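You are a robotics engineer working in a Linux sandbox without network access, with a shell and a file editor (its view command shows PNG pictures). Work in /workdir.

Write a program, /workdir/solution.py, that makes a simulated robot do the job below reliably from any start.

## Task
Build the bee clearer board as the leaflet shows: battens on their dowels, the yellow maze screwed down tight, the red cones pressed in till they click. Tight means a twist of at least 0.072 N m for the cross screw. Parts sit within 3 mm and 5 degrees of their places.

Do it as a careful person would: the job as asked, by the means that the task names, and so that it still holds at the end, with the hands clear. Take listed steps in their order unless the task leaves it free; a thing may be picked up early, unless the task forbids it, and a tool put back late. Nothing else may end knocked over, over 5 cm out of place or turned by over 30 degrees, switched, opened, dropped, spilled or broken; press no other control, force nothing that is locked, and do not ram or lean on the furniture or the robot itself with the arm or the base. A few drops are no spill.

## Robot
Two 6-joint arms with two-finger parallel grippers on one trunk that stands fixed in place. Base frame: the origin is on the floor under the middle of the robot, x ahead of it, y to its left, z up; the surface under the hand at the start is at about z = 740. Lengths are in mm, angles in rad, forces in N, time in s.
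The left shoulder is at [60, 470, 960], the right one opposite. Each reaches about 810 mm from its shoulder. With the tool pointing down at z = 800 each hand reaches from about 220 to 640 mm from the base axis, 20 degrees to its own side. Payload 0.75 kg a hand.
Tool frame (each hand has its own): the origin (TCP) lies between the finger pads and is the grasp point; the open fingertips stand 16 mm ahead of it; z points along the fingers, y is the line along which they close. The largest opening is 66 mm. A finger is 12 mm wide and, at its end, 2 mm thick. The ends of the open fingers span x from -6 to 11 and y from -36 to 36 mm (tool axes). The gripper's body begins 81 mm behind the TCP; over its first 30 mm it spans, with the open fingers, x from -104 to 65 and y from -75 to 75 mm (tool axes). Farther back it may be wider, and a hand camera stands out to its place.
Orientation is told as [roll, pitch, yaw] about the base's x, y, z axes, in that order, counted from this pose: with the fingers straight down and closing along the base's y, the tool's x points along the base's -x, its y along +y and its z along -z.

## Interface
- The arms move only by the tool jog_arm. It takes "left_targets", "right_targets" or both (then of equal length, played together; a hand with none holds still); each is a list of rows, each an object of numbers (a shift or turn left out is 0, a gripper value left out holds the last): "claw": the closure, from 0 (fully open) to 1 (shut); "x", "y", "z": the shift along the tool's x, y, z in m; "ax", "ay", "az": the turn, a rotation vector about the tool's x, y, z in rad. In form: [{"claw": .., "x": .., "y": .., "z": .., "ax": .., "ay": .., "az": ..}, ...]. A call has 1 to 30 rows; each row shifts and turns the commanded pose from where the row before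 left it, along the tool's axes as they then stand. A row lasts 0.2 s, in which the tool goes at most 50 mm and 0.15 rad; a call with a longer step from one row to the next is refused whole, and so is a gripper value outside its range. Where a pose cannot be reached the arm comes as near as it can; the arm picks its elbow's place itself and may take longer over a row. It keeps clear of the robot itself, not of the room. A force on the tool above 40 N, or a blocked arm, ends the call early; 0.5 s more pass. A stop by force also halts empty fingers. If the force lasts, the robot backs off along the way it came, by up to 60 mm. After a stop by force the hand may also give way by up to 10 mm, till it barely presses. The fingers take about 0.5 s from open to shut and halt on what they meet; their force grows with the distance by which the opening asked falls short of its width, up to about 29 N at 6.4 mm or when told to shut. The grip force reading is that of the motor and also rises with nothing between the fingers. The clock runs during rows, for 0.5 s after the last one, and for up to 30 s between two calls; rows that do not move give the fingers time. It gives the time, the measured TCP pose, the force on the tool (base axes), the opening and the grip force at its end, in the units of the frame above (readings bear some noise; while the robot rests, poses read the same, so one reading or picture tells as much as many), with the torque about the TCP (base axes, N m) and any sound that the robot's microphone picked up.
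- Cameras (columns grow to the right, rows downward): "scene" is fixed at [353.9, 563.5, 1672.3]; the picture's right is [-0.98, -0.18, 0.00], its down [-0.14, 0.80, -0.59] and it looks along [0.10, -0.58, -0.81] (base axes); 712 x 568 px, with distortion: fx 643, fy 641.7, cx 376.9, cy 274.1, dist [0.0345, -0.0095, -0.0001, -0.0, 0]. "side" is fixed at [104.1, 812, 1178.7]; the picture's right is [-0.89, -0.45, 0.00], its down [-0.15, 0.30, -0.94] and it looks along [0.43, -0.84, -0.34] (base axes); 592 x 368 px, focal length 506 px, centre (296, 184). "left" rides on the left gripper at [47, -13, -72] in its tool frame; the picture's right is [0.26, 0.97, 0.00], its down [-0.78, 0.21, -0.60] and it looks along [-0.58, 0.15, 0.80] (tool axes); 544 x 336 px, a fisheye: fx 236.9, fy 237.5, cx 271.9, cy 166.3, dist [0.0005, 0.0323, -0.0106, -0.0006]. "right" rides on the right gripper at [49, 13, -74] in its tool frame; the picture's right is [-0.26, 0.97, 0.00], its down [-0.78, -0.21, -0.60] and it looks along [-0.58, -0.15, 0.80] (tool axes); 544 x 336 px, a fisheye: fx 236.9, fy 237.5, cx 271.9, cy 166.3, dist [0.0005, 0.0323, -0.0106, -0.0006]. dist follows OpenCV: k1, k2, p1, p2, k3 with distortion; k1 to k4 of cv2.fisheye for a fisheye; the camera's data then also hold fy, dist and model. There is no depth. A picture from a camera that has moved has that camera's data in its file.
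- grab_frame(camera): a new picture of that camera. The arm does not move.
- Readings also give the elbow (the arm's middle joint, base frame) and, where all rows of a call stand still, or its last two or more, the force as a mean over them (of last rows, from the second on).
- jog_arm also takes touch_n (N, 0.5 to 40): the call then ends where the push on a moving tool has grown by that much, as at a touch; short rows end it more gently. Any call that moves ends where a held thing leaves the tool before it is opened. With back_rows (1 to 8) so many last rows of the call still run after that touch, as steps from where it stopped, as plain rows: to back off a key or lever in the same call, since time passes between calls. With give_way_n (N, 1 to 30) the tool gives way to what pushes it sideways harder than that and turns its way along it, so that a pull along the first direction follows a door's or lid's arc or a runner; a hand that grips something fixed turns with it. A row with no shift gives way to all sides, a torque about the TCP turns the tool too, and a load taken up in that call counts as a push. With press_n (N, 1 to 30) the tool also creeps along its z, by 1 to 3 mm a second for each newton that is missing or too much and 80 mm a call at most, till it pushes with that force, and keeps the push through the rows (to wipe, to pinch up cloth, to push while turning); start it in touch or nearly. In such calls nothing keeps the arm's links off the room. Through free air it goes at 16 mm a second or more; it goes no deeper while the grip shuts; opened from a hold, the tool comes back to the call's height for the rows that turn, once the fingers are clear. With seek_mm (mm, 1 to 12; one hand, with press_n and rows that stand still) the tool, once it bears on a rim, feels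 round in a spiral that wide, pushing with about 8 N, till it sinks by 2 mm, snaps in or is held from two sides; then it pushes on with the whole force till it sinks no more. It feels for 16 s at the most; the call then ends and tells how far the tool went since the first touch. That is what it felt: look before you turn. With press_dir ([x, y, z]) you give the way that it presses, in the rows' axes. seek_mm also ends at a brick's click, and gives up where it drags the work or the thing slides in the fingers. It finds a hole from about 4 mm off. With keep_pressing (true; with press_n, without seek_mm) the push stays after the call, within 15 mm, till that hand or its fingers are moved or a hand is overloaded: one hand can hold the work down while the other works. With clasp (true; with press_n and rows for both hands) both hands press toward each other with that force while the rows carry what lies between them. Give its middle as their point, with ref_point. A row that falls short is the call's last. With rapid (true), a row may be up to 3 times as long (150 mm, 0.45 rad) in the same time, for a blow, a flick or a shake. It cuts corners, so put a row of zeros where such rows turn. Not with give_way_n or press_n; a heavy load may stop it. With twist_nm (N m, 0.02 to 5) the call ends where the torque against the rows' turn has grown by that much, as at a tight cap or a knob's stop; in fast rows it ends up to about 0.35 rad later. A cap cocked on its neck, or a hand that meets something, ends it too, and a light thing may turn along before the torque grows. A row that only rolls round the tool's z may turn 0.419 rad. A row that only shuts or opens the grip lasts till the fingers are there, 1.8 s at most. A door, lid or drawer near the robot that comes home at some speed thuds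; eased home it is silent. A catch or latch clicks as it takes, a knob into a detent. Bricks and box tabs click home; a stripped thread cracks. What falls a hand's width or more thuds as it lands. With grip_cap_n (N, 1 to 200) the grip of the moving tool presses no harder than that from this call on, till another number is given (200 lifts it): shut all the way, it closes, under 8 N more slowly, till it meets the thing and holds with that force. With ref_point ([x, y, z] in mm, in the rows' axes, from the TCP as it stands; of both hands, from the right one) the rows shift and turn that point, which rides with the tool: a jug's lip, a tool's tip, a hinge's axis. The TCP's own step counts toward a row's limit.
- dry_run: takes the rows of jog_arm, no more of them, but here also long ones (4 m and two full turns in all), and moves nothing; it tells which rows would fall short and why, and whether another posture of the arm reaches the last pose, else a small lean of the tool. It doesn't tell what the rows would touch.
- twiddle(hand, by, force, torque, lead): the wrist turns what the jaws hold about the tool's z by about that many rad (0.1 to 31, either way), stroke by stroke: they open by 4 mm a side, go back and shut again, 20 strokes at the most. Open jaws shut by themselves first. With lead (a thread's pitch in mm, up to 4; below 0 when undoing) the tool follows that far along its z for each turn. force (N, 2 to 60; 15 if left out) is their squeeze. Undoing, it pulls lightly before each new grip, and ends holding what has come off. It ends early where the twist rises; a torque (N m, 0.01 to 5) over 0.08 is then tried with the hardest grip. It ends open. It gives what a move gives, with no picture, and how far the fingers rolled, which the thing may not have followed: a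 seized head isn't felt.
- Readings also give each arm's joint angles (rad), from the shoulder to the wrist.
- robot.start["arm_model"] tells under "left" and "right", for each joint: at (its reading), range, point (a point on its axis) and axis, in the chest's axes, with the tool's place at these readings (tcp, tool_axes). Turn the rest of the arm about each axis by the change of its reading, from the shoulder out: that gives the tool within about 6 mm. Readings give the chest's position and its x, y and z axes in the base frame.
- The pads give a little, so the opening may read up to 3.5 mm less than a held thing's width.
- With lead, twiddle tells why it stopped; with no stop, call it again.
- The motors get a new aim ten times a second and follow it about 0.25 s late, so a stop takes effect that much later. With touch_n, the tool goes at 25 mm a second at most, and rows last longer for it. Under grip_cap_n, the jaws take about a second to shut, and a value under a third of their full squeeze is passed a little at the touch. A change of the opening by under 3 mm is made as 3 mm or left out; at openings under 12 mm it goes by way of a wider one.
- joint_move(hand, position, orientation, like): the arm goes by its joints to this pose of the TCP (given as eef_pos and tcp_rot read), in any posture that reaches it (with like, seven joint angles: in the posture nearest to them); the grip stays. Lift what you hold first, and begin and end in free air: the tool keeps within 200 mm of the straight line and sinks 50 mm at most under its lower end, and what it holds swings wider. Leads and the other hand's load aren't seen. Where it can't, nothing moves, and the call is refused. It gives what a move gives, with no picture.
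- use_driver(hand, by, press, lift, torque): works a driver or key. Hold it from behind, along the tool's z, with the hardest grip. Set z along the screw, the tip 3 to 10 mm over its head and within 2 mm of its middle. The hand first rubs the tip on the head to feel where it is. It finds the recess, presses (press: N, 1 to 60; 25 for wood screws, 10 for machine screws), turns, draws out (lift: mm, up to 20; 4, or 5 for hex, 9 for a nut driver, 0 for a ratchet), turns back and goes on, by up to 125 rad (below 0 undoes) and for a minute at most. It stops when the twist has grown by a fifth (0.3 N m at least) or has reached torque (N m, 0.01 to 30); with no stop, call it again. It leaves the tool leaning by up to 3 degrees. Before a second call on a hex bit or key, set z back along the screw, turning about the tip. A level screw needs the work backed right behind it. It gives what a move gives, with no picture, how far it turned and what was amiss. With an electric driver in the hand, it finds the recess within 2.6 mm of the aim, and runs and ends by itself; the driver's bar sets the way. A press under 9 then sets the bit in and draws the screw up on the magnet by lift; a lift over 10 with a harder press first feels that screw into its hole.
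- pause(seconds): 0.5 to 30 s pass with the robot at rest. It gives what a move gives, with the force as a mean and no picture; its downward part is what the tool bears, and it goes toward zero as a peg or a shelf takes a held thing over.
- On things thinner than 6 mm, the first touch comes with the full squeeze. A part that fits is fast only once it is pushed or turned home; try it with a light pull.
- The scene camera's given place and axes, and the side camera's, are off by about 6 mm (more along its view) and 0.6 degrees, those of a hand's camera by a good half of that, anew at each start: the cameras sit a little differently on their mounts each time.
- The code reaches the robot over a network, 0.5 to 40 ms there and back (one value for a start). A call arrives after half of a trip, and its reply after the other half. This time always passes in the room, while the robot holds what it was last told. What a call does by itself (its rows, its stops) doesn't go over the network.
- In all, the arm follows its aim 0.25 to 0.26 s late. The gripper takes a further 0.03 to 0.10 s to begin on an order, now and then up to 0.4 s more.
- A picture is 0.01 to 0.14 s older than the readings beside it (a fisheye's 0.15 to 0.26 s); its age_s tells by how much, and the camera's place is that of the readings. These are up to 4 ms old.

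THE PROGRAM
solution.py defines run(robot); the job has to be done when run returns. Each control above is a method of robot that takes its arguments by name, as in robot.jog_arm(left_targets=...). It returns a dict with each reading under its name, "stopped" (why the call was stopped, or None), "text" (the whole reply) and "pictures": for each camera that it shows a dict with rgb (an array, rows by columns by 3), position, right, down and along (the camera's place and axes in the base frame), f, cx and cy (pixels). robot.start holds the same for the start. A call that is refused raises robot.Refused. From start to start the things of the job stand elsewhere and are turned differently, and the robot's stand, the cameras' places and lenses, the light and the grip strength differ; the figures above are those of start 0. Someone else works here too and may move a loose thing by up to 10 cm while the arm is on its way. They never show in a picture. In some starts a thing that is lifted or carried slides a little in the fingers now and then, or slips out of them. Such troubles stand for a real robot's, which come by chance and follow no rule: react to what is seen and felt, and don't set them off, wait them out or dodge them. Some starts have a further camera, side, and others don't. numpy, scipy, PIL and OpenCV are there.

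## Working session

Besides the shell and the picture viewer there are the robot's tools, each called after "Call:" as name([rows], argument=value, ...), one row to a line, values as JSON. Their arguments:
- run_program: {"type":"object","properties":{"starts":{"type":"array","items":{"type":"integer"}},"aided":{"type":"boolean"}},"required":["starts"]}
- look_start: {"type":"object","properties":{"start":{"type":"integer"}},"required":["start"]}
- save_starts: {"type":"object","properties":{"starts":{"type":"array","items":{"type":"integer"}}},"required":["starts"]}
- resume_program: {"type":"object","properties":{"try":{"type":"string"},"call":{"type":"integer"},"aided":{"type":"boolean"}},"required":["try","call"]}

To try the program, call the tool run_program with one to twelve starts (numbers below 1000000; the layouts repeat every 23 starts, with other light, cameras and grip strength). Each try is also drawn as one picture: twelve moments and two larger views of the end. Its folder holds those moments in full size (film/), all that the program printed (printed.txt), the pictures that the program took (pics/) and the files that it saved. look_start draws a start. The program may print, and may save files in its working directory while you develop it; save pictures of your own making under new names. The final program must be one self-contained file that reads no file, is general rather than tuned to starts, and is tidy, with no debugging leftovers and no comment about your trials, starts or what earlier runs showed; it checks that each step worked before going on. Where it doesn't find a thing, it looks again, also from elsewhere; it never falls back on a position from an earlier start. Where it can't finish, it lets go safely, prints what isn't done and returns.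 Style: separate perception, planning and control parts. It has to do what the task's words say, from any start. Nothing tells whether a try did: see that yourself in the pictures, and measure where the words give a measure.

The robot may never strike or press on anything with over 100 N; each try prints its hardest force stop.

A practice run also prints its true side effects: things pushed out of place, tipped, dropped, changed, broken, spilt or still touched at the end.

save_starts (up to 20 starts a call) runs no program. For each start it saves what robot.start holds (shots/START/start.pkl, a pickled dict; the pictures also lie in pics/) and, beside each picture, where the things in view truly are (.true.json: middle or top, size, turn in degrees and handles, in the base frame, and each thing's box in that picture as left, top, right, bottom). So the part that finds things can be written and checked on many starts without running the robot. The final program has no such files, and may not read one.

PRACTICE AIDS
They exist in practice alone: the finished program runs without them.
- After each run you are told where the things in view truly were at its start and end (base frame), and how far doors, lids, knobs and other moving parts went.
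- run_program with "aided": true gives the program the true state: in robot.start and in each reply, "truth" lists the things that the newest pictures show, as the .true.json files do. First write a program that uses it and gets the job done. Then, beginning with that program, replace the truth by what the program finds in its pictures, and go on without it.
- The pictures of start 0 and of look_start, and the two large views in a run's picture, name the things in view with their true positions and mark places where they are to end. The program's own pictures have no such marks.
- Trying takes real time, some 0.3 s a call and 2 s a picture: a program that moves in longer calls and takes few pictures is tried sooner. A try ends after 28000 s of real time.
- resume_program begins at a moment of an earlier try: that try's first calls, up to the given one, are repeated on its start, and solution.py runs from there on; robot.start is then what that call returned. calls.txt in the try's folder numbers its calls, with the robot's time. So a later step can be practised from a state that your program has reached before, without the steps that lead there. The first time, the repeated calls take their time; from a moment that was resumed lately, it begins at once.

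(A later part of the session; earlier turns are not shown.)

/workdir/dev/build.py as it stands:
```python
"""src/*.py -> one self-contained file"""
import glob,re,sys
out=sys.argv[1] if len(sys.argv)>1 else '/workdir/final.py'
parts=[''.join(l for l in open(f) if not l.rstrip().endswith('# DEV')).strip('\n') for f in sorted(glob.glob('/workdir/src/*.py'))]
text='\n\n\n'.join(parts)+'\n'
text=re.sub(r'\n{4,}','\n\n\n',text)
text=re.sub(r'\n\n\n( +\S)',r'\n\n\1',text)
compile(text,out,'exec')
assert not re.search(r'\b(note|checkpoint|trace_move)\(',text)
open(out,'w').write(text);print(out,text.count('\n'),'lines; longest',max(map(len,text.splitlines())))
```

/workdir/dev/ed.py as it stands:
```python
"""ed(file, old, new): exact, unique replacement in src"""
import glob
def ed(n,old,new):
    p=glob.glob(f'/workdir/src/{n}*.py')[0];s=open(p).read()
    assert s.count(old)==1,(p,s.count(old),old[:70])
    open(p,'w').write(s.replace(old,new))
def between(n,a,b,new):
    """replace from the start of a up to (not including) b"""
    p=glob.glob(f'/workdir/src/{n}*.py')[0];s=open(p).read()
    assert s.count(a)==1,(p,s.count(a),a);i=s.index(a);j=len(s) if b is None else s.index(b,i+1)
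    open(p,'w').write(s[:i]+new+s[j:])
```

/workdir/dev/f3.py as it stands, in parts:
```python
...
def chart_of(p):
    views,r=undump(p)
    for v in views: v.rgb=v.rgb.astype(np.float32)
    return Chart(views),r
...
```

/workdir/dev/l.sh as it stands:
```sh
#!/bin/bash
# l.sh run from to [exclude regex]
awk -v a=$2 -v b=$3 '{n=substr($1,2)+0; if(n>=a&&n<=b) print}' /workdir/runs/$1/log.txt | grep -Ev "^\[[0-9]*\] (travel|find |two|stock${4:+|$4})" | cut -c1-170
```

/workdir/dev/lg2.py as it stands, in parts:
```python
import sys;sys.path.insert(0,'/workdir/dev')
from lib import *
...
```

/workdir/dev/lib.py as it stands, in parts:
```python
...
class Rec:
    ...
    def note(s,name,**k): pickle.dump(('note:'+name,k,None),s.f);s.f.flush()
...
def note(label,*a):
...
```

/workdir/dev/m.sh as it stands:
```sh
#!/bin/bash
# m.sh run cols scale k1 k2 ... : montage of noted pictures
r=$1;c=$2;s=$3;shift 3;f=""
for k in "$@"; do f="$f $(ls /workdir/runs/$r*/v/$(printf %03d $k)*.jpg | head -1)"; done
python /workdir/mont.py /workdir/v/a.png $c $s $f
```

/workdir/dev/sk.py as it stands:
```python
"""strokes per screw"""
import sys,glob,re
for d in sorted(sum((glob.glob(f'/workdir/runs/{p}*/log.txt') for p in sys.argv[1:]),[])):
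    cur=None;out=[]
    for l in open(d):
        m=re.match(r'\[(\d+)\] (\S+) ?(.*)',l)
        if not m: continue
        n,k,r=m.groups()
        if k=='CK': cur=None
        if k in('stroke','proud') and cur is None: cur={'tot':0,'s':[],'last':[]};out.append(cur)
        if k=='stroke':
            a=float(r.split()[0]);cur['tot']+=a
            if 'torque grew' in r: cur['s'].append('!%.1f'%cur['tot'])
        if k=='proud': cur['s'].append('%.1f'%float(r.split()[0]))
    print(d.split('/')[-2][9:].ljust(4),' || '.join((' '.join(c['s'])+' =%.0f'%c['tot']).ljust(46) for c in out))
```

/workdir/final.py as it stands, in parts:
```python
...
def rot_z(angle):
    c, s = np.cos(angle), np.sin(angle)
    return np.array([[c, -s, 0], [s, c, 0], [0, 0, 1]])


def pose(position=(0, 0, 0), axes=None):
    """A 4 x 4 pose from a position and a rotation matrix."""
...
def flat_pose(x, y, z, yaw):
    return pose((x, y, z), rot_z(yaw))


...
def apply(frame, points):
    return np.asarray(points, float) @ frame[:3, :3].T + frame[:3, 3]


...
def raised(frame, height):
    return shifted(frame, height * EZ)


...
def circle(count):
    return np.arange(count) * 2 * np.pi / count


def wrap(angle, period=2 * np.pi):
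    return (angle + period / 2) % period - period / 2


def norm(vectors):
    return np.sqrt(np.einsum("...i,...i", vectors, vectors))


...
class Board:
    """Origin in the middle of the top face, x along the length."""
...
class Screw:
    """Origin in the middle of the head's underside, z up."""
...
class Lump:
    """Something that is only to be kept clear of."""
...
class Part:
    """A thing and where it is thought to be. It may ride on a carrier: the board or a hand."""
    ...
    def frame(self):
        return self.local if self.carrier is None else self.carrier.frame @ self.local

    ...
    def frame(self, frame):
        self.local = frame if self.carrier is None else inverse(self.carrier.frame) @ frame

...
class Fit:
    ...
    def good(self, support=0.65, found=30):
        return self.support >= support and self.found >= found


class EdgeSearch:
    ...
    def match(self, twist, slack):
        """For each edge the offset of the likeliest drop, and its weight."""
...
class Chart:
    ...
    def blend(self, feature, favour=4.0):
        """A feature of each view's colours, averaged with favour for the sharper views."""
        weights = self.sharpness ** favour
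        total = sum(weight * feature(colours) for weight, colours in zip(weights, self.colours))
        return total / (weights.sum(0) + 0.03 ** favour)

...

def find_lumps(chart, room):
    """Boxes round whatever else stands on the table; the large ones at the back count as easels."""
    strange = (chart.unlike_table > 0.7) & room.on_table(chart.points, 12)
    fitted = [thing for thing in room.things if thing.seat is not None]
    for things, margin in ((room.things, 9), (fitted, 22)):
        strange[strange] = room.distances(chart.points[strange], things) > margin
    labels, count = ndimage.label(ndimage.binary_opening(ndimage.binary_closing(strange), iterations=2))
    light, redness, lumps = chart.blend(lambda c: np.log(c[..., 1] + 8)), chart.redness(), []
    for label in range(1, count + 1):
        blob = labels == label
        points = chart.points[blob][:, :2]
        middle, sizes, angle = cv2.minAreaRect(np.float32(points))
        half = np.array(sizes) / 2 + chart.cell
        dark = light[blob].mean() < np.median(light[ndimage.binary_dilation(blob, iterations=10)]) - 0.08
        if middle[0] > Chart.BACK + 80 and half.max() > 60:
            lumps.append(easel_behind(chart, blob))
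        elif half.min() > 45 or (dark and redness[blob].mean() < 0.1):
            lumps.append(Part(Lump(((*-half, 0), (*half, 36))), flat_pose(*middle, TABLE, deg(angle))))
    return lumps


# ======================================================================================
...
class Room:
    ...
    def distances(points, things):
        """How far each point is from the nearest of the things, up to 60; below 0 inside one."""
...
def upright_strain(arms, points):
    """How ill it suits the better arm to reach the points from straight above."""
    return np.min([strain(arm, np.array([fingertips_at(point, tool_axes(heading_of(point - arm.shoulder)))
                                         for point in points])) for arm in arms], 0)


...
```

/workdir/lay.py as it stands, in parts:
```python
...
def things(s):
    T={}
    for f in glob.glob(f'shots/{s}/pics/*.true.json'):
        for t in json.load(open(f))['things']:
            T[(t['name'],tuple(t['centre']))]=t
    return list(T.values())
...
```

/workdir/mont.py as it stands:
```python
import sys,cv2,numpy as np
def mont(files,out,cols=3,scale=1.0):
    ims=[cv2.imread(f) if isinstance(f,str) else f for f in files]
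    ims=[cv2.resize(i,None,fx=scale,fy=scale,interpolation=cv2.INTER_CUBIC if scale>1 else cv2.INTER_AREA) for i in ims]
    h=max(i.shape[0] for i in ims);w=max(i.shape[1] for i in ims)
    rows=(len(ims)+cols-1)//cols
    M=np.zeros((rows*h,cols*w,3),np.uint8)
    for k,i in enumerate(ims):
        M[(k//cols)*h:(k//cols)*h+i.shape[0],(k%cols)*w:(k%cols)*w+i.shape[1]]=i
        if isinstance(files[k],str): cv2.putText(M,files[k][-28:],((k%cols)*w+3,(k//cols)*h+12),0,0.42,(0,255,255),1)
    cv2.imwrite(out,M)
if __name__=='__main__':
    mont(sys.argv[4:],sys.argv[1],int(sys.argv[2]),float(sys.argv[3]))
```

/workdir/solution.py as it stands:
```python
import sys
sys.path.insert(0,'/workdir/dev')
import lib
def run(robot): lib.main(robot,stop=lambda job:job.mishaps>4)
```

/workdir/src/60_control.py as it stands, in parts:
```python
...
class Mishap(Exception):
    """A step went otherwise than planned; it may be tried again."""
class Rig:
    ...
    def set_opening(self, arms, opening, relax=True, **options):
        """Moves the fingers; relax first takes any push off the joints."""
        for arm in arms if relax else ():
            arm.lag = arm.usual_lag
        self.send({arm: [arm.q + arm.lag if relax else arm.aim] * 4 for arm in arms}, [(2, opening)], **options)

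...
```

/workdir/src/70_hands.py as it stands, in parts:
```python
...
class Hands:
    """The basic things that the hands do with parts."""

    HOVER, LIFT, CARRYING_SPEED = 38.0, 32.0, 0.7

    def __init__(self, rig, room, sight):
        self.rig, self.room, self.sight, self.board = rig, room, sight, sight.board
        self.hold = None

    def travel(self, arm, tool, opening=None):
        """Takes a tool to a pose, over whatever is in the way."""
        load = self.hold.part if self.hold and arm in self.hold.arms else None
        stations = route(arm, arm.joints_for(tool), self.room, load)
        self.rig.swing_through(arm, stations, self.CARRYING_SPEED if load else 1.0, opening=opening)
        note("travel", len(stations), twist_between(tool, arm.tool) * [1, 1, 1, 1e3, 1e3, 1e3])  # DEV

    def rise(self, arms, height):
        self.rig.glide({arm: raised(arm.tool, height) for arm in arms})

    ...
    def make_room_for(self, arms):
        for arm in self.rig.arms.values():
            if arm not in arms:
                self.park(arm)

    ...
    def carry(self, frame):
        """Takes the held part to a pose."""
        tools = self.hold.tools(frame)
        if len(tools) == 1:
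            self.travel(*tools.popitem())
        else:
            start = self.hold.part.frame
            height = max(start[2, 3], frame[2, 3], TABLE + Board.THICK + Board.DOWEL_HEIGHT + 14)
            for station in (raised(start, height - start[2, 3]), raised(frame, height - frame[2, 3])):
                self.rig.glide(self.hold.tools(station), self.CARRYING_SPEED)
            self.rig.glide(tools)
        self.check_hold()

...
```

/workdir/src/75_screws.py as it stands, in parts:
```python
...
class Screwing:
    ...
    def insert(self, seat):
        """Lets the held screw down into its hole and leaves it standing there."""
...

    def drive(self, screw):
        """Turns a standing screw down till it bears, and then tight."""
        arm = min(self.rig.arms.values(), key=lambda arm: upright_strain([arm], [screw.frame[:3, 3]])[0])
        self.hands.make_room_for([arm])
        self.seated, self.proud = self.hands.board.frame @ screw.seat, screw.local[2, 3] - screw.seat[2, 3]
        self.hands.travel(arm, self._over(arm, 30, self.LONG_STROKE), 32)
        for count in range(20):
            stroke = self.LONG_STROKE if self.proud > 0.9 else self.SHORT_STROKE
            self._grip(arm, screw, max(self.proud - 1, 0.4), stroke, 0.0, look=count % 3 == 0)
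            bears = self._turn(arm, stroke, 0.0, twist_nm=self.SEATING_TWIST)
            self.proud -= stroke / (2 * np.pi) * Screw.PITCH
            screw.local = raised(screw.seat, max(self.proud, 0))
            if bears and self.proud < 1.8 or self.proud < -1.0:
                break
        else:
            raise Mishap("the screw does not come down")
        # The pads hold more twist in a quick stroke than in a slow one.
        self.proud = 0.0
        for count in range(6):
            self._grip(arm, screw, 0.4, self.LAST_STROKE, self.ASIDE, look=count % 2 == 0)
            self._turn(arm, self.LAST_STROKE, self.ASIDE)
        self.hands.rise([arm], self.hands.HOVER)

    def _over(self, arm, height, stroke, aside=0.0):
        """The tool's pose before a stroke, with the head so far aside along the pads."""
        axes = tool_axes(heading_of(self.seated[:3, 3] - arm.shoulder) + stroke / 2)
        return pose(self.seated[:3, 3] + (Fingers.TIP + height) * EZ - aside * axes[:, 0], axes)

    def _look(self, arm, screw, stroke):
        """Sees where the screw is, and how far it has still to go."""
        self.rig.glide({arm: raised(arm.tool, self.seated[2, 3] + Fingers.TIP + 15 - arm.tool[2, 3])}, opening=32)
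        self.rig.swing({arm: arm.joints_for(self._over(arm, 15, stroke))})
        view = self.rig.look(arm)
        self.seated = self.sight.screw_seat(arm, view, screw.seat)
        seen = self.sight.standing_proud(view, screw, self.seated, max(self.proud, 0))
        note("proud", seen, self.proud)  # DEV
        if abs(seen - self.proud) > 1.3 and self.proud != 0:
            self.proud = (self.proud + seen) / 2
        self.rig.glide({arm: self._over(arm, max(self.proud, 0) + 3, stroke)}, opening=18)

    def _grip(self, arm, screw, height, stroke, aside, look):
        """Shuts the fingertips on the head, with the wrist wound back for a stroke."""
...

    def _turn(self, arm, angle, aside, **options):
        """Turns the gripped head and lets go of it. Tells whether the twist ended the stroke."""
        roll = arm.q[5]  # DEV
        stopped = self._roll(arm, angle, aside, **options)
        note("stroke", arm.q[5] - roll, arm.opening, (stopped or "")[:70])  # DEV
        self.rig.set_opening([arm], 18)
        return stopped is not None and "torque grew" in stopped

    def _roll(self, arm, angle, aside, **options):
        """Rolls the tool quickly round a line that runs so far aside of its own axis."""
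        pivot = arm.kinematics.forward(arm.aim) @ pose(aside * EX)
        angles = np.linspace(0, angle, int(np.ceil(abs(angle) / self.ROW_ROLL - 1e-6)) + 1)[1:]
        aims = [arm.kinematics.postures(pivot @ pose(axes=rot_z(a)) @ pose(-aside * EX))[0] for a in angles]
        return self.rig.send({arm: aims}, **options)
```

View /workdir/v/a.png

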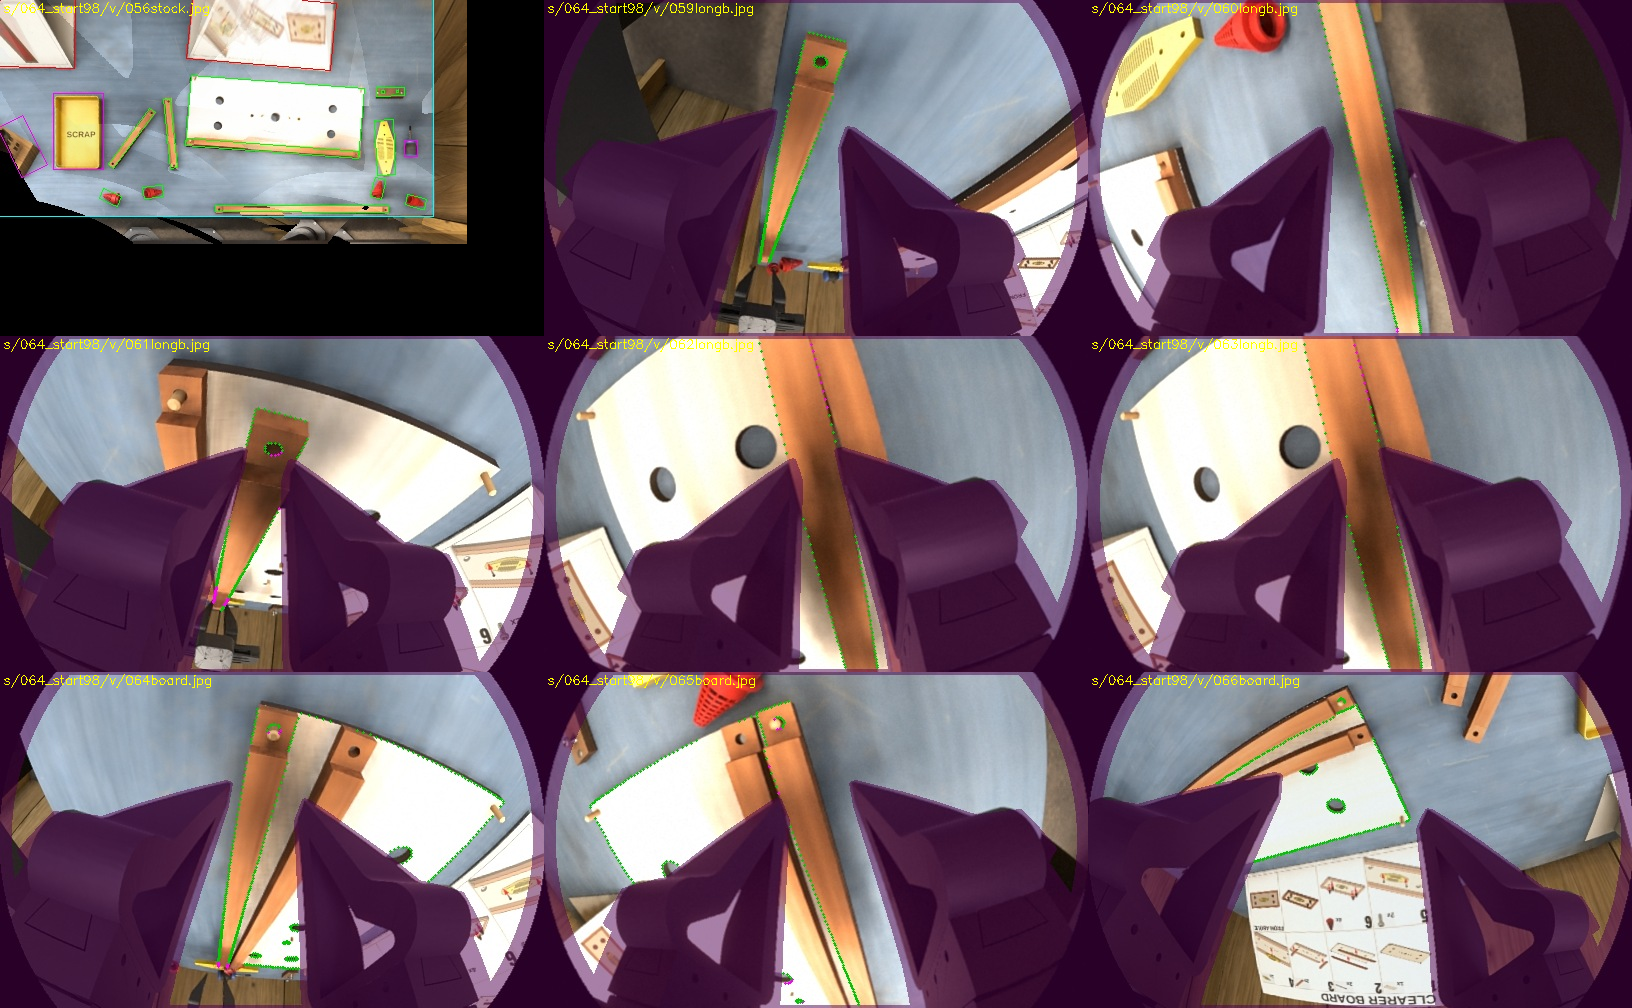

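```bash
cd /workdir && cat src/35_calib* | sed -n 55,125p; dev/m.sh 064_start98 3 1 50 53 55 74 77 79
```

```text
    def joints_for(self, tool):
        """The readings at which the tool truly has this pose, or None."""
        q = self.postures(tool)[0]
        q[2] = max(q[2], self.STRAIGHT + 0.15)
        scale = np.array([1, 1, 1, 200, 200, 200])
        for _ in range(8):
            miss = twist_between(self.tool(q), tool) * scale
            if norm(miss) < 0.03:
                break
            jacobian = self.kinematics.jacobian(q + self.errors[:6]) * scale[:, None]
            q = q + np.linalg.solve(jacobian.T @ jacobian + 4 * np.eye(6), jacobian.T @ miss)
        within = np.all(q > self.kinematics.low + 0.03) and np.all(q < self.kinematics.high - 0.03)
        return q if within and q[2] > self.STRAIGHT + 0.06 and norm(miss) < 2 else None


class Calibration:
    """A Kalman filter over both arms' errors and the board's place, fed by views of the board."""

    UNEXPLAINED = spread(0.35, 0.45, 0.002, 0.0015)
    PLANAR = np.eye(6)[:, [0, 1, 5]]

    def __init__(self, models, board):
        self.models, self.board = models, board
        deviations = np.r_[ArmModel.DEVIATIONS, ArmModel.DEVIATIONS, 0, 0, 0]
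        self.covariance = np.diag(deviations ** 2)
        for model in models.values():
            model.errors[:] = 0

    def _errors_of(self, hand):
        size = len(ArmModel.DEVIATIONS)
        return slice(HANDS.index(hand) * size, (HANDS.index(hand) + 1) * size)

    def board_may_have_moved(self, distance, turn):
        self.covariance[-3:, -3:] += np.diag(np.square([distance, distance, turn]))

    def _effect(self, hand, q, point):
        """How a thing at this point seems to move with the state, and what no state explains."""
        lever = carried(self.models[hand].tool(q)[:3, 3], point)
        effect = np.zeros((6, len(self.covariance)))
        effect[:, self._errors_of(hand)] = -lever @ self.models[hand].sensitivity(q)
        return effect, lever @ self.UNEXPLAINED @ lever.T

    def doubt(self, hand, q, point):
        """The covariance that the hand's own uncertainty adds to a thing seen at this point."""
        effect, unexplained = self._effect(hand, q, point)
        return effect @ self.covariance @ effect.T + unexplained

    def see_board(self, hand, q, view, shape, others):
        """Fits the board and learns from it. Tells where this hand will meet the board, or None."""
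        effect, unexplained = self._effect(hand, q, self.board.frame[:3, 3])
        effect[:, -3:] = self.PLANAR
        expected = effect @ self.covariance @ effect.T
        prior = 1.01 * expected + unexplained
        doubt = np.sqrt(np.trace(prior[:3, :3]))
        fit = best_fit(view, shape, [self.board.frame] * (10 if doubt > 15 else 3), prior, others)
        note("board", view, fit, self.board.frame)  # DEV
        if not fit.good(0.8 if doubt > 15 else 0.55 if doubt < 6 and fit.weakest > 0.45 else 0.65):
            return None
        gain = self.covariance @ effect.T @ np.linalg.inv(prior)
        change = gain @ twist_between(self.board.frame, fit.frame)
        self.covariance -= gain @ (prior - fit.covariance) @ gain.T
        for name, model in self.models.items():
            model.errors += change[self._errors_of(name)]
        self.board.frame = nudged(self.board.frame, self.PLANAR @ change[-3:])
        camera = self.models[hand].tool(q) @ self.models[hand].mount
        frame, view.camera = camera @ inverse(view.camera) @ fit.frame, camera
        return frame
```

View /workdir/v/a.png

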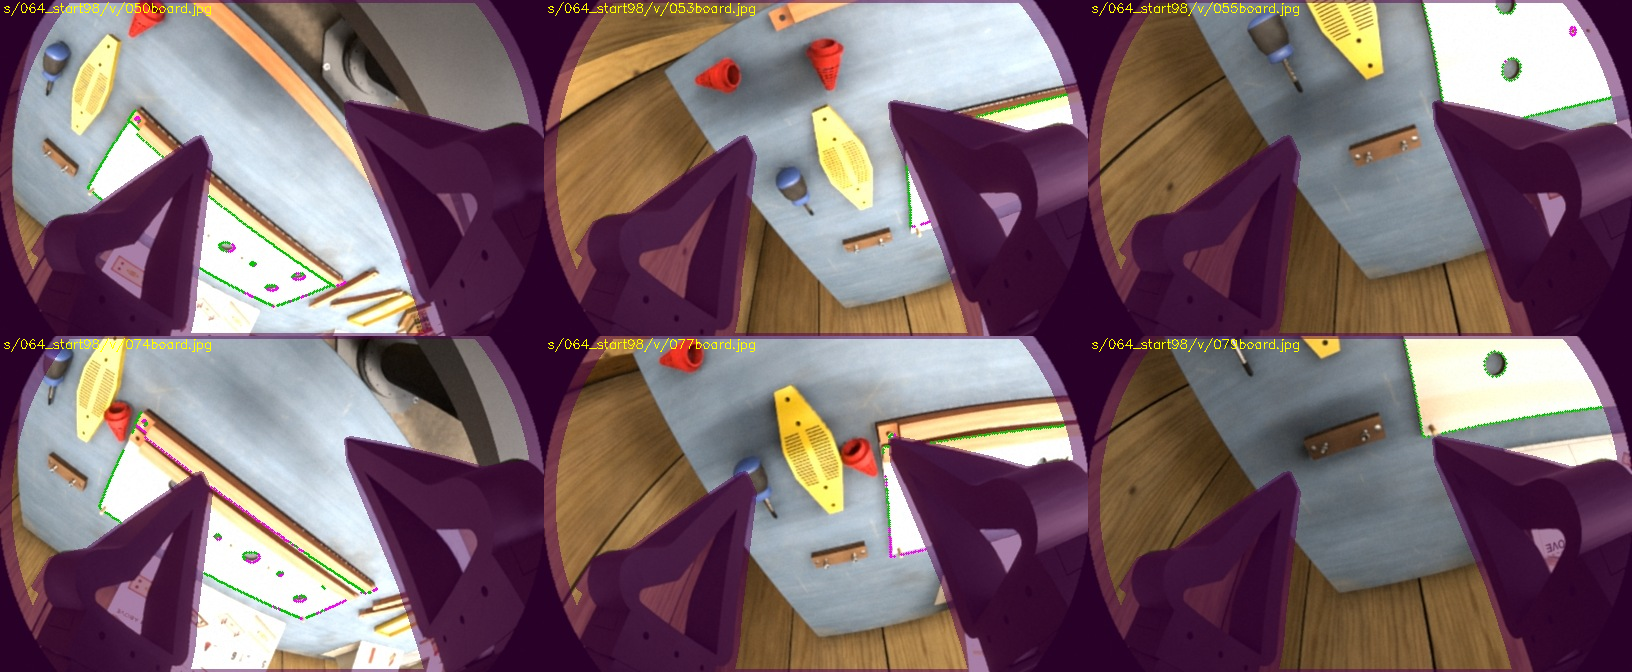

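```bash
cd /workdir && grep "stock" runs/064_start108/log.txt | cut -c1-420; grep "WORK\|shift" runs/064_start108/log.txt | cut -c1-120 | tail -22; dev/m.sh 064_start108 2 1.5 $(grep -o "stock #[0-9]*" runs/064_start108/log.txt | cut -d'#' -f2)
```

```text
[46] stock #21 239.00 -619.00 board (534.1 -134.7) long  (279.5 -151.3) long  (347.9 -64.5) short (527.4 233.8) short (546.9 172.2) maze (737.2 -466.5) cone (512.3 -558.9) cone (302.3 -555.9) cone (543.4 321.1) cone (313.7 343.8) screw (607.8 -490.7) screw (608.1 -468.7) screw (607.5 -512.7) obsta (432.0 621.2) obsta (504.5 444.5) obsta (446.8 -457.8) obsta (695.0 -319.0) obsta (701.0 488.0)
[252] stock #88 239.00 -619.00 board (389.2 -114.5) long  (484.2 -114.9) long  (294.2 -114.2) short (388.3 -364.5) short (390.0 135.5) screw (607.8 -490.7) screw (608.1 -468.7) screw (607.5 -512.7) maze (698.4 -479.4) cone (513.2 -556.6) cone (543.8 322.8) cone (304.5 -555.7) cone (313.6 344.8) obsta (432.5 600.5) obsta (504.5 447.5) obsta (442.7 -457.6) obsta (683.0 -16.0) obsta (701.0 563.0)
[281] WORK right screw (608.1 -468.7 759.8)
[308] WORK left screw (607.5 -512.7 759.8)
[581] WORK cone 3 (304.5 -555.7 756.7)
[581] shift cone right 3.29 (504.2 -501.3 757.0) 106.50
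[599] WORK cone 4 (504.2 -501.3 757.0)
[599] shift cone right 0.63 (507.7 -512.1 749.4) 16.00
[614] WORK cone 4 (509.0 -511.0 746.2)
[636] WORK cone 1 (313.6 344.8 756.7)
[636] shift cone left 1.24 (306.2 343.3 757.0) 106.50
[650] WORK cone 1 (306.2 343.3 757.0)
[650] shift cone left 3.98 (365.3 318.7 749.4) 16.00
[663] WORK cone 1 (365.0 317.0 746.2)
[687] WORK cone 2 (543.8 322.8 756.5)
[687] shift cone left 0.65 (549.8 325.3 757.0) 106.50
[701] WORK cone 2 (549.8 325.3 757.0)
[701] shift cone left 0.96 (545.3 318.7 749.4) 16.00
[715] WORK cone 2 (545.0 317.0 746.2)
[745] WORK cone 3 (513.2 -556.6 756.9)
[745] shift cone right 0.91 (545.0 -502.6 757.0) 106.50
[766] WORK cone 3 (545.0 -502.6 757.0)
[766] shift cone right 0.68 (544.1 -512.5 749.4) 16.00
[780] WORK cone 3 (545.0 -511.0 746.2)
```

View /workdir/v/a.png

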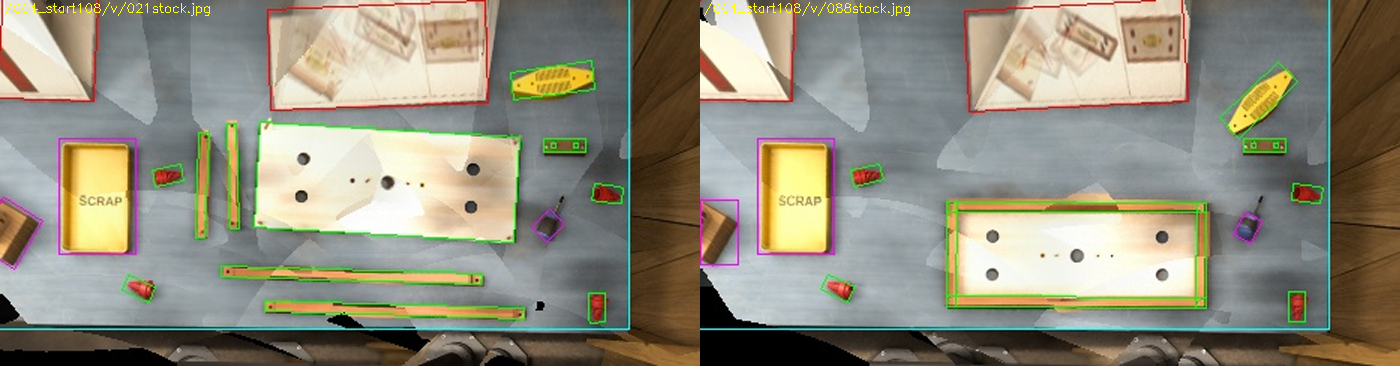

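```bash
cd /workdir && cat dev/charts.py dev/f3.py | head -60; ls data | head -50; du -sh data
```

```text
"""charts.py RUN..: first survey's views and room -> data/ch_<run>.ck"""
from lib import *
cv2.setNumThreads(1)
def slim(views):
    for v in views: v.rgb=np.clip(v.rgb,0,255).astype(np.uint8)
    return views
for run in sys.argv[1:]:
    def catch(n,l,*a):
        if l=='stock':
            for t in a[1].things: pass
            dump((slim(a[0].views),a[1]),f'/workdir/data/ch_{run}.ck');raise Stop
    if run.isdigit():
        import f1
        x,views,T,L=f1.load(int(run));r=undump(f'/tmp/w/x{run}.ck').room;dump((slim(views),r),f'/workdir/data/ch_024_start{run}.ck')
    else: replay(run,0,catch)
from lib import *
cv2.setNumThreads(1)
def chart_of(p):
    views,r=undump(p)
    for v in views: v.rgb=v.rgb.astype(np.float32)
    return Chart(views),r
if __name__=='__main__':
  ims=[]
  for p in sorted(glob.glob('/workdir/data/ch_*')):
    ch,r=chart_of(p);r.things=[t for t in r.things if not isinstance(t.shape,Lump)];e=find_table_edges(ch);r.things+=find_lumps(ch,r)
    if norm(np.subtract(e,(r.front,r.right)))>0: print(p[-12:],e,r.front,r.right)
    im=draw_room(ch,r);cv2.putText(im,p[-5:-3],(5,230),0,0.7,(0,255,255),2);ims.append(im)
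  mont(ims,'/workdir/v/a.png',4,0.82)
054_start47.ck
054_start49.ck
054_start51.ck
054_start53.ck
054_start58.ck
054_start65.ck
ch_024_start1.ck
ch_024_start10.ck
ch_024_start12.ck
ch_024_start16.ck
ch_024_start19.ck
ch_024_start21.ck
ch_024_start22.ck
ch_024_start25.ck
ch_024_start3.ck
ch_024_start4.ck
ch_024_start5.ck
ch_024_start7.ck
ch_054_start47.ck
ch_054_start49.ck
ch_054_start51.ck
ch_054_start53.ck
ch_054_start58.ck
ch_054_start65.ck
ch_055_start48.ck
ch_055_start52.ck
ch_055_start54.ck
ch_055_start55.ck
ch_055_start56.ck
ch_055_start62.ck
held_061_start86.pk
held_061_start87.pk
lag_063_start71.pk
lag_063_start76.pk
lag_063_start81.pk
lag_063_start88.pk
tc.pk
715M	data
```

```bash
cd /workdir && cat > dev/f4.py <<'E'
from f3 import *
import lay
for p in sorted(glob.glob('/workdir/data/ch_*')):
    s=int(p.split('start')[1][:-3])%23
    ch,r=chart_of(p);r.things=[t for t in r.things if not isinstance(t.shape,Lump)];L=find_lumps(ch,r)
    T=[t for t in lay.things(s) if 'driver' in t['name']]
    if not T: print(s,'no truth');continue
    t=T[0];c=np.array(t['middle'][:2]) if 'middle' in t else None
    l=min(L,key=lambda l:norm(l.frame[:2,3]-c));m=l.frame[:3,3]
    a=circle(60);pts=m+np.arange(28,66,2)[:,None,None]*np.array([rot_z(x)[:,0] for x in a])
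    def thin(c):
        light=np.log(c[...,1]+8);return np.abs(light-cv2.medianBlur(light,5))
    out=[]
    for F in (ch.unlike_table,ch.blend(thin,2.0)):
        v=ndimage.map_coordinates(F,np.moveaxis((pts[...,:2]-ch.LOW)/ch.cell,-1,0),order=1)
        v=v*(r.distances(pts.reshape(-1,3)+5*EZ,r.things).reshape(v.shape)>7)
        sc=np.sqrt(v).mean(0);k=sc.argmax();far=np.abs(wrap(a-a[k]))>0.5
        out.append('%5.0f %.2f/%.2f'%(np.degrees(wrap(a[k]-deg(t['turn']))),sc[k],sc[far].max()))
    print(s,(m[:2]-c).round(),l.shape.blocks[0,1,:2].round(),*out)
E
sed -n 1,20p lay.py; python - <<'E'
import sys;sys.path.insert(0,'/workdir')
import lay;print([t for t in lay.things(0) if 'driver' in str(t)][:1])
E
```

```text
import json,glob,numpy as np,cv2,pickle
from mont import mont
def things(s):
    T={}
    for f in glob.glob(f'shots/{s}/pics/*.true.json'):
        for t in json.load(open(f))['things']:
            T[(t['name'],tuple(t['centre']))]=t
    return list(T.values())
if __name__=='__main__':
    ims=[]
    for s in range(24):
        im=np.full((330,640,3),255,np.uint8)
        P=lambda x,y:(int(300-y*0.45),int(330-(x-100)*0.45))
        for y in (470,-470): cv2.circle(im,P(60,y),int(0.45*300),(200,200,200));cv2.circle(im,P(60,y),int(0.45*600),(200,200,200))
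        for t in things(s):
            c=t['centre'];a=np.radians(t['yaw']);L,W,_=t['size']
            u=np.array([np.cos(a),np.sin(a)]);v=np.array([-u[1],u[0]])
            col={'escape cone':(0,0,255),'escape maze':(0,200,200),'stubby screwdriver':(255,0,0),'clearer board':(0,0,0)}.get(t['name'],(0,100,200))
            if t['name']=='escape cone': cv2.circle(im,P(*c[:2]),8,col,2 if t['tilt']>30 else -1);continue
            pts=np.array([P(*(c[:2]+u*L/2*i+v*W/2*j)) for i,j in((1,1),(1,-1),(-1,-1),(-1,1))])
[{'name': 'stubby screwdriver', 'centre': [524.0, -548.0, 756.0], 'size': [95.0, 36.0, 33.0], 'yaw': 31.0, 'tilt': 0, 'foot_top_z': [740.0, 773.0], 'handles': [[502.0, -562.0, 756.0]], 'box': [13, 102, 36, 132]}]
```

```bash
cd /workdir && sed -i "s/t\['middle'\]\[:2\]) if 'middle' in t else None/t['centre'][:2])/; s/t\['turn'\]/t['yaw']/" dev/f4.py && python dev/f4.py
```

```text
1 [-19.  -0.] [27. 20.]    -2 0.79/0.22    -2 0.48/0.15
10 [-21.  -7.] [23. 21.]    -1 0.74/0.21    -1 0.57/0.15
12 [-22.  -8.] [20. 28.]     1 0.76/0.70     1 0.50/0.22
16 [-25.   8.] [24. 21.]     0 0.92/0.18     0 0.55/0.15
19 [-25.  -2.] [22. 21.]     0 0.84/0.21     0 0.40/0.13
21 no truth
22 [-16.  -5.] [24. 24.]     6 0.80/0.73     6 0.56/0.22
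2 no truth
3 no truth
4 no truth
5 [-24.  -6.] [22. 20.]     0 0.78/0.56     0 0.51/0.27
7 [-27.  -3.] [21. 23.]     0 0.86/0.61     0 0.49/0.21
1 [-18.   2.] [22. 20.]    -2 0.77/0.24    -2 0.51/0.16
3 no truth
5 [-27.  -8.] [20. 19.]     6 0.71/0.58     0 0.42/0.32
7 [-38.  -8.] [19. 21.]     0 0.80/0.66     0 0.46/0.27
12 [-24. -14.] [21. 26.]   -77 0.81/0.80     7 0.40/0.19
19 [-27.  -3.] [20. 21.]     0 0.86/0.20     0 0.50/0.16
2 no truth
6 [-21.   0.] [18. 19.]     1 0.77/0.22     1 0.43/0.15
8 [-12.  -4.] [28. 20.]     6 0.79/0.17     6 0.59/0.21
9 [-23.  -9.] [20. 21.]     2 0.88/0.25     2 0.64/0.16
10 [-18.  -6.] [23. 23.]     5 0.82/0.35    -1 0.47/0.19
16 [-29.   4.] [21. 24.]    -6 0.84/0.77    -6 0.45/0.16
```

```bash
cd /workdir && python - <<'E'
import glob,re,numpy as np
for f in sorted(glob.glob('/workdir/runs/06*/log.txt')+glob.glob('/workdir/runs/05[45]*/log.txt')):
    out=[]
    for l in open(f):
        m=re.match(r'\[(\d+)\] board #(\d+) (\S+) (\d+) w(\S+) \((.*)\)',l)
        if not m: continue
        t=np.array(m[6].split(),float)
        if float(m[3])>0.55 and 30<=int(m[4])<95 and (np.linalg.norm(t[:3])>5 or abs(t[5])>14): out.append(f'[{m[1]} {m[3]} {m[4]} w{m[5]} d{np.linalg.norm(t[:3]):.0f} r{t[5]:.0f}]')
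    if out: print(f.split('/')[3],*out)
E
```

```text
061_start86 [216 0.61 31 w0.44 d20 r3]
063_start109 [21 0.94 49 w0.88 d8 r-2]
064_start98 [125 0.91 39 w0.84 d19 r2] [127 0.92 70 w0.90 d18 r-6] [197 0.74 50 w0.58 d15 r-36] [199 1.00 85 w0.99 d15 r37] [300 0.87 65 w0.80 d11 r18]
```

```bash
cd /workdir && dev/l.sh 064_start98 253 320 | cut -c1-130
```

```text
[253] CK t=432 cpu=85 wall=568
[253] WORK left short batten (425.5 223.1 740.5)
[253] fit left 0.11 10.05
[256] short batten #99 1.00 107 w0.94 (-0.6 -0.7 -0.4 0.8 -0.1 -5.7)
[261] reached (-0.0 0.4 0.0 -3.8 2.3 -3.3)
[262] shut 18.80 32.60
[265] short batten #100 0.96 75 w0.95 (0.8 -0.1 -0.3 -4.3 3.1 -1.4)
[265] board #101 1.00 91 w0.99 (0.2 -0.4 -0.3 1.3 1.4 0.7)
[269] over (2.9 -4.3 20.6 2.7 -4.9 28.9) (1.5 -2.2 -4.1)
[270] landed (-0.5 -5.1 8.5 -0.5 -4.3 8.7) (-3.0 4.1 3.5)
[273] home (1.4 0.2 1.0 1.4 0.4 1.9) (2.4 -3.8 -2.5)
[277] board #102 1.00 181 w0.99 (0.2 -0.7 -0.8 -0.4 1.3 -1.7)
[277] short batten #103 1.00 117 w0.94 (-0.1 -0.1 0.3 -6.5 4.1 0.3)
[277] sits short batten (0.4 0.1)
[278] CK t=476 cpu=87 wall=635
[278] WORK right short batten (483.0 245.0 739.0)
[278] shift short batten left 4.77 (338.0 -103.0 749.0) 0.00
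[280] short batten #104 0.99 138 w0.94 (-1.1 -2.0 1.1 3.2 2.8 -5.2)
[282] reached (-0.0 -1.0 0.6 -0.6 -4.6 1.0)
[283] shut 18.80 32.70
[286] short batten #105 0.98 112 w0.94 (0.3 3.1 -10.7 123.2 10.9 7.3)
[288] put (1.4 0.8 0.9 2.1 -3.3 2.1)
[290] CK t=498 cpu=89 wall=675
[290] WORK right short batten (338.0 -103.0 749.0)
[290] fit right 0.31 0.00
[293] short batten #106 0.97 116 w0.62 (0.5 2.4 -1.0 -2.3 -3.0 -8.1)
[296] reached (0.7 0.5 1.1 -0.5 -0.5 -5.5)
[297] shut 18.80 33.40
[300] short batten #107 0.94 82 w0.93 (1.2 -0.3 2.0 13.7 -7.3 -3.2)
[300] board #108 0.87 65 w0.80 (-5.5 -9.9 -1.3 -2.8 -1.8 17.8)
[303] over (4.1 -4.9 21.6 3.9 -5.1 30.5) (2.4 1.5 -1.9)
[304] landed (-0.4 -4.8 9.0 -0.5 -4.6 8.0) (-5.6 -1.7 6.2)
[307] home (1.8 -0.0 0.6 1.8 -0.2 0.8) (-0.1 0.4 1.3)
[311] board #109 0.99 251 w0.98 (-3.6 -1.1 0.4 1.3 1.6 6.0)
[311] short batten #110 1.00 134 w0.97 (0.3 -0.1 0.1 -24.8 3.0 -0.3)
[311] sits short batten (0.2 0.2)
[312] CK t=547 cpu=91 wall=756
[312] WORK maze (455.7 -515.1 740.8)
[312] fit right 6.75 0.11
[314] maze #111 0.90 142 w0.84 (-1.3 -0.6 0.2 -0.9 4.6 -2.6)
[317] reached (0.9 0.3 -0.2 0.8 -0.9 -4.1)
[318] shut 54.80 32.80
```

```bash
cd /workdir && cat > /tmp/e2.py <<'E'
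import sys;sys.path.insert(0,'/workdir/dev')
from ed import *
ed('35','''        if not fit.good(0.8 if doubt > 15 else 0.55 if doubt < 6 and fit.weakest > 0.45 else 0.65):''',
'''        if not (fit.good(0.78, 55) if doubt > 6 else fit.good(0.55 if fit.weakest > 0.45 else 0.65)):''')
ed('70','''            height = max(start[2, 3], frame[2, 3], TABLE + Board.THICK + Board.DOWEL_HEIGHT + 14)''',
'''            height = max(start[2, 3], frame[2, 3], TABLE + self.OVER_A_CONE)''')
ed('70','''    HOVER, LIFT, CARRYING_SPEED = 38.0, 32.0, 0.7''','''    HOVER, LIFT, OVER_A_CONE, CARRYING_SPEED = 38.0, 32.0, 64.0, 0.7''')
ed('40','''def find_lumps(chart, room):''','''def shaft_of(chart, room, handle):
    """A box round the thin shaft that may stick out of a small thing, in a list."""
    def thinness(colours):
        light = np.log(colours[..., 1] + 8)
        return np.abs(light - cv2.medianBlur(light, 5))

    frames = [pose(handle.frame[:3, 3], rot_z(heading)) for heading in circle(60)]
    points = np.concatenate([apply(frame, [(x, 0, 5) for x in range(28, 66, 2)]) for frame in frames])
    thin = ndimage.map_coordinates(chart.blend(thinness, 2.0), ((points[:, :2] - chart.LOW) / chart.cell).T, order=1)
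    scores = np.sqrt(thin * (room.distances(points, room.things) > 7)).reshape(len(frames), -1).mean(1)
    return [Part(Lump(((20, -5, 0), (76, 5, 20))), frames[scores.argmax()])] if scores.max() > 0.3 else []


def find_lumps(chart, room):''')
ed('40','''flat_pose(*middle, TABLE, deg(angle))))
''','''flat_pose(*middle, TABLE, deg(angle))))
            if half.max() < 36:
                lumps += shaft_of(chart, room, lumps[-1])
''')
between('75','    def drive(','    def _over(','''    def drive(self, screw):
        """Turns a standing screw down till it bears, and then tight."""
        arm = min(self.rig.arms.values(), key=lambda arm: upright_strain([arm], [screw.frame[:3, 3]])[0])
        self.hands.make_room_for([arm])
        self.seated, self.proud = self.hands.board.frame @ screw.seat, screw.local[2, 3] - screw.seat[2, 3]
        self.hands.travel(arm, self._over(arm, 30, self.LONG_STROKE), 32)
        # A rubbing finger twists the hand too, so a twist counts only where the thread has run its length.
        for count in range(30):
            stroke = self.LONG_STROKE if self.proud > 0.9 else self.SHORT_STROKE
            self._grip(arm, screw, max(self.proud - 1, 0.4), stroke, 0.0, look=count % 3 == 0)
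            turned, bears = self._turn(arm, stroke, 0.0, twist_nm=self.SEATING_TWIST)
            self.proud -= turned / (2 * np.pi) * Screw.PITCH
            screw.local = raised(screw.seat, max(self.proud, 0))
            if self.proud < (0.2 if bears else -0.7):
                break
        else:
            raise Mishap("the screw does not come down")
        # The pads hold more twist in a quick stroke than in a slow one.
        self.proud, tightened = 0.0, 0.0
        for count in range(14):
            self._grip(arm, screw, 0.4, self.LAST_STROKE, self.ASIDE, look=count % 2 == 0)
            tightened += self._turn(arm, self.LAST_STROKE, self.ASIDE)[0]
            if tightened > 6.5 * self.LAST_STROKE:
                return self.hands.rise([arm], self.hands.HOVER)
        raise Mishap("the fingers keep slipping off the screw")

''')
ed('75','''        if abs(seen - self.proud) > 1.3 and self.proud != 0:''','''        if seen > self.proud + 1.3 and self.proud != 0:''')
between('75','    def _turn(','    def _roll(','''    def _turn(self, arm, angle, aside, **options):
        """Turns the gripped head and lets go of it. Tells how far, and whether the twist ended the stroke."""
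        start = arm.q[5]
        stopped = self._roll(arm, angle, aside, **options)
        turned = arm.q[5] - start if arm.opening > Screw.GRIPPED[0] else 0.0
        note("stroke", turned, arm.opening, (stopped or "")[:70])  # DEV
        self.rig.set_opening([arm], 18)
        return turned, "torque grew" in (stopped or "")

''')
E
python /tmp/e2.py && python dev/f3.py
```

```text
(no output)
```

View /workdir/v/a.png

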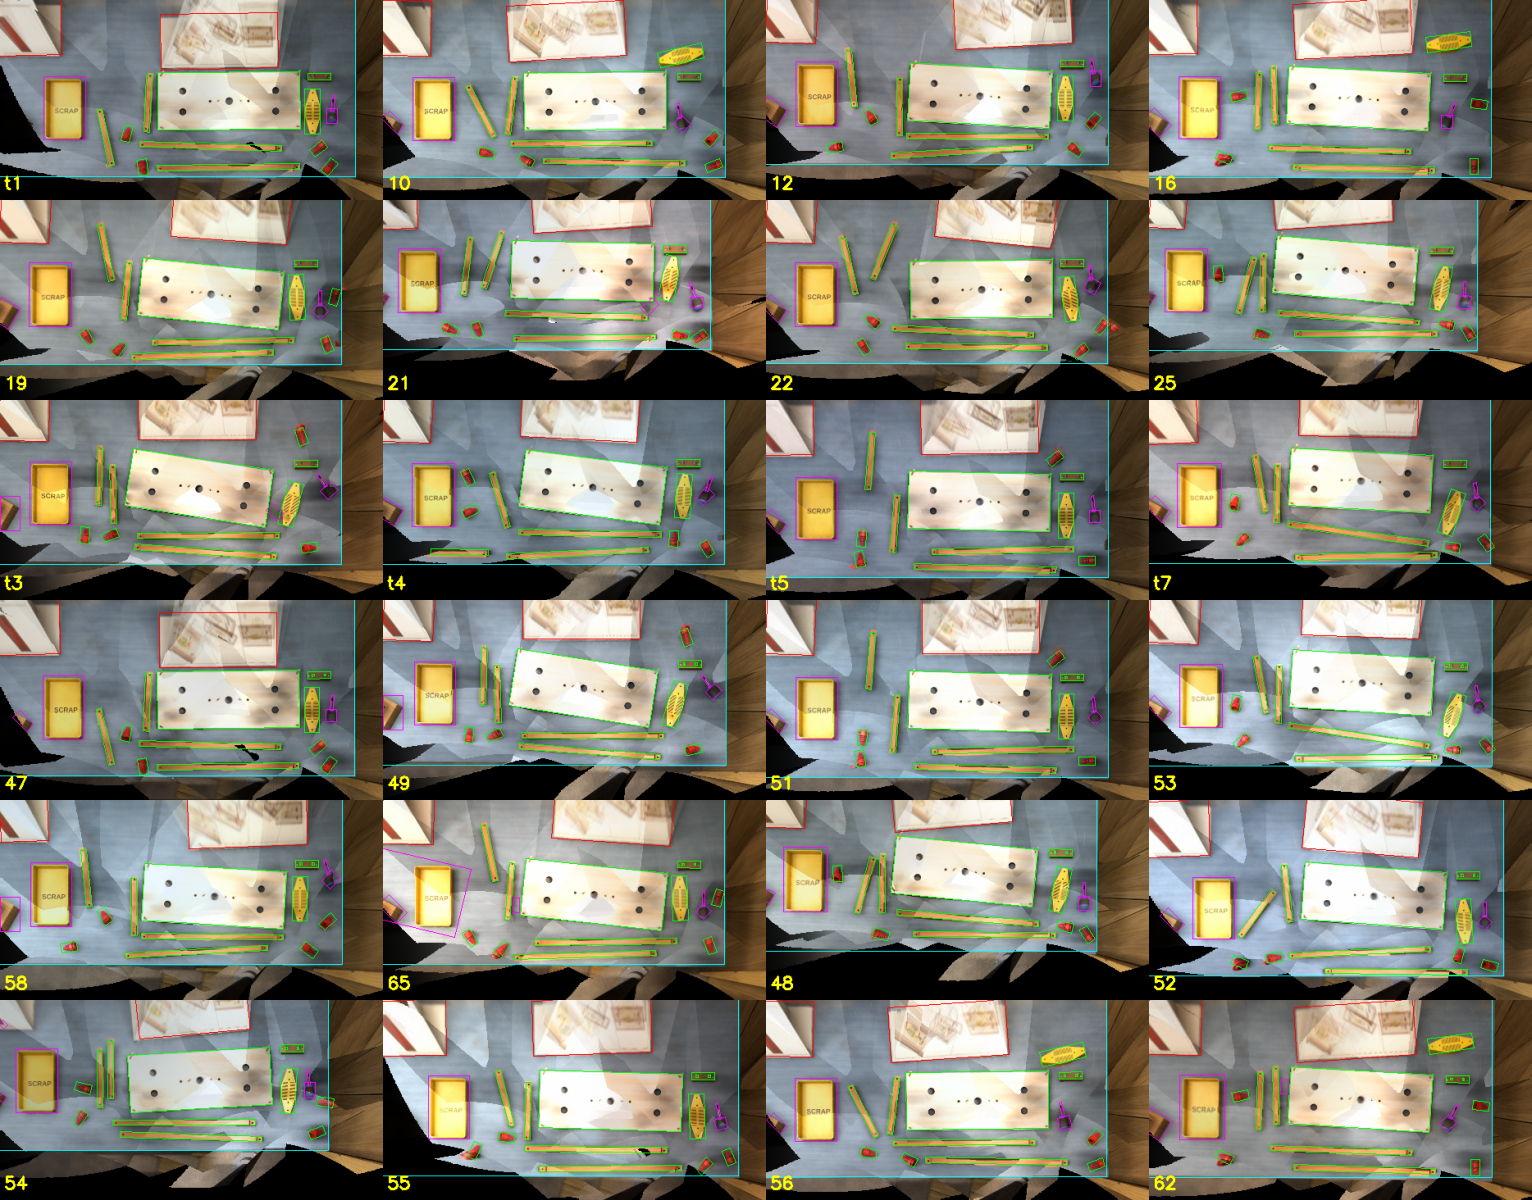

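```bash
cd /workdir && ls -d runs/0[3-6]*_start* | wc -l; grep -h "MISHAP" runs/0[3-6]*/log.txt | sed 's/^\[[0-9]*\] MISHAP //; s/row [0-9]*/row N/' | cut -c1-90 | sort | uniq -c | sort -rn; grep -H "left the tool\|slipped\|HEARD.*thud" runs/0[3-6]*/log.txt | cut -c1-130
```

```text
73
      7 no screw is to be found
      5 the cone is not seen where it was
      4 the screw does not go into its hole
      4 the long batten is not seen where it was
      3 the short batten is not seen where it was
      3 the short batten does not sit on its seat
      3 the short batten does not go onto its dowels
      3 no maze can be taken where it lies
      2 the screw does not come down
      2 the board is not seen where it was
      2 no maze is to be found
      2 no cone is to be found
      2 a long batten does not sit on its seat
      1 the short batten does not go between the long ones
      1 the screw is not seen where it was
      1 the right hand did not see the board
      1 the left arm cannot reach [582. 169. 790.]
      1 the left arm cannot reach [448.  47. 778.]
      1 the left arm cannot reach [448.  43. 781.]
      1 the fingers did not close on the screw
      1 the cone does not go onto its seat
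      1 the cone cannot be taken where it lies
      1 stopped in row N (right hand): the held thing left the tool; the commanded pose is now the
      1 stopped in row N (right hand): the force on the tool passed its limit at 42 N (the reading
      1 no long batten can be taken where it lies
      1 a long batten has left its seat
runs/034_start0/log.txt:[1206] stopped in row 5 (right hand): the held thing left the tool; the commanded pose is now the measured
runs/055_start48/log.txt:[737] MISHAP stopped in row 27 (right hand): the held thing left the tool; the commanded pose is now the 
runs/055_start48/log.txt:[738] HEARD heard: thud
runs/055_start48/log.txt:[739] HEARD heard: thud
runs/061_start80/log.txt:[524] stroke 1.72 0.00 stopped in row 5 (right hand): the held thing left the tool; the comma
runs/061_start80/log.txt:[532] stroke 0.84 0.00 stopped in row 3 (right hand): the held thing left the tool; the comma
runs/061_start83/log.txt:[368] stroke 2.27 0.00 stopped in row 6 (right hand): the held thing left the tool; the comma
runs/061_start91/log.txt:[375] stroke 0.79 0.00 stopped in row 3 (right hand): the held thing left the tool; the comma
runs/063_start85/log.txt:[523] stroke 0.76 0.00 stopped in row 3 (right hand): the held thing left the tool; the comma
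runs/064_start100/log.txt:[556] stroke 0.83 0.00 stopped in row 3 (right hand): the held thing left the tool; the comma
runs/064_start102/log.txt:[414] stroke 0.81 0.00 stopped in row 3 (right hand): the held thing left the tool; the comma
```

```bash
cd /workdir && python dev/build.py solution.py && python -m pyflakes solution.py 2>&1 | head
```

```text
solution.py 2681 lines; longest 131
python3.13: No module named pyflakes
```

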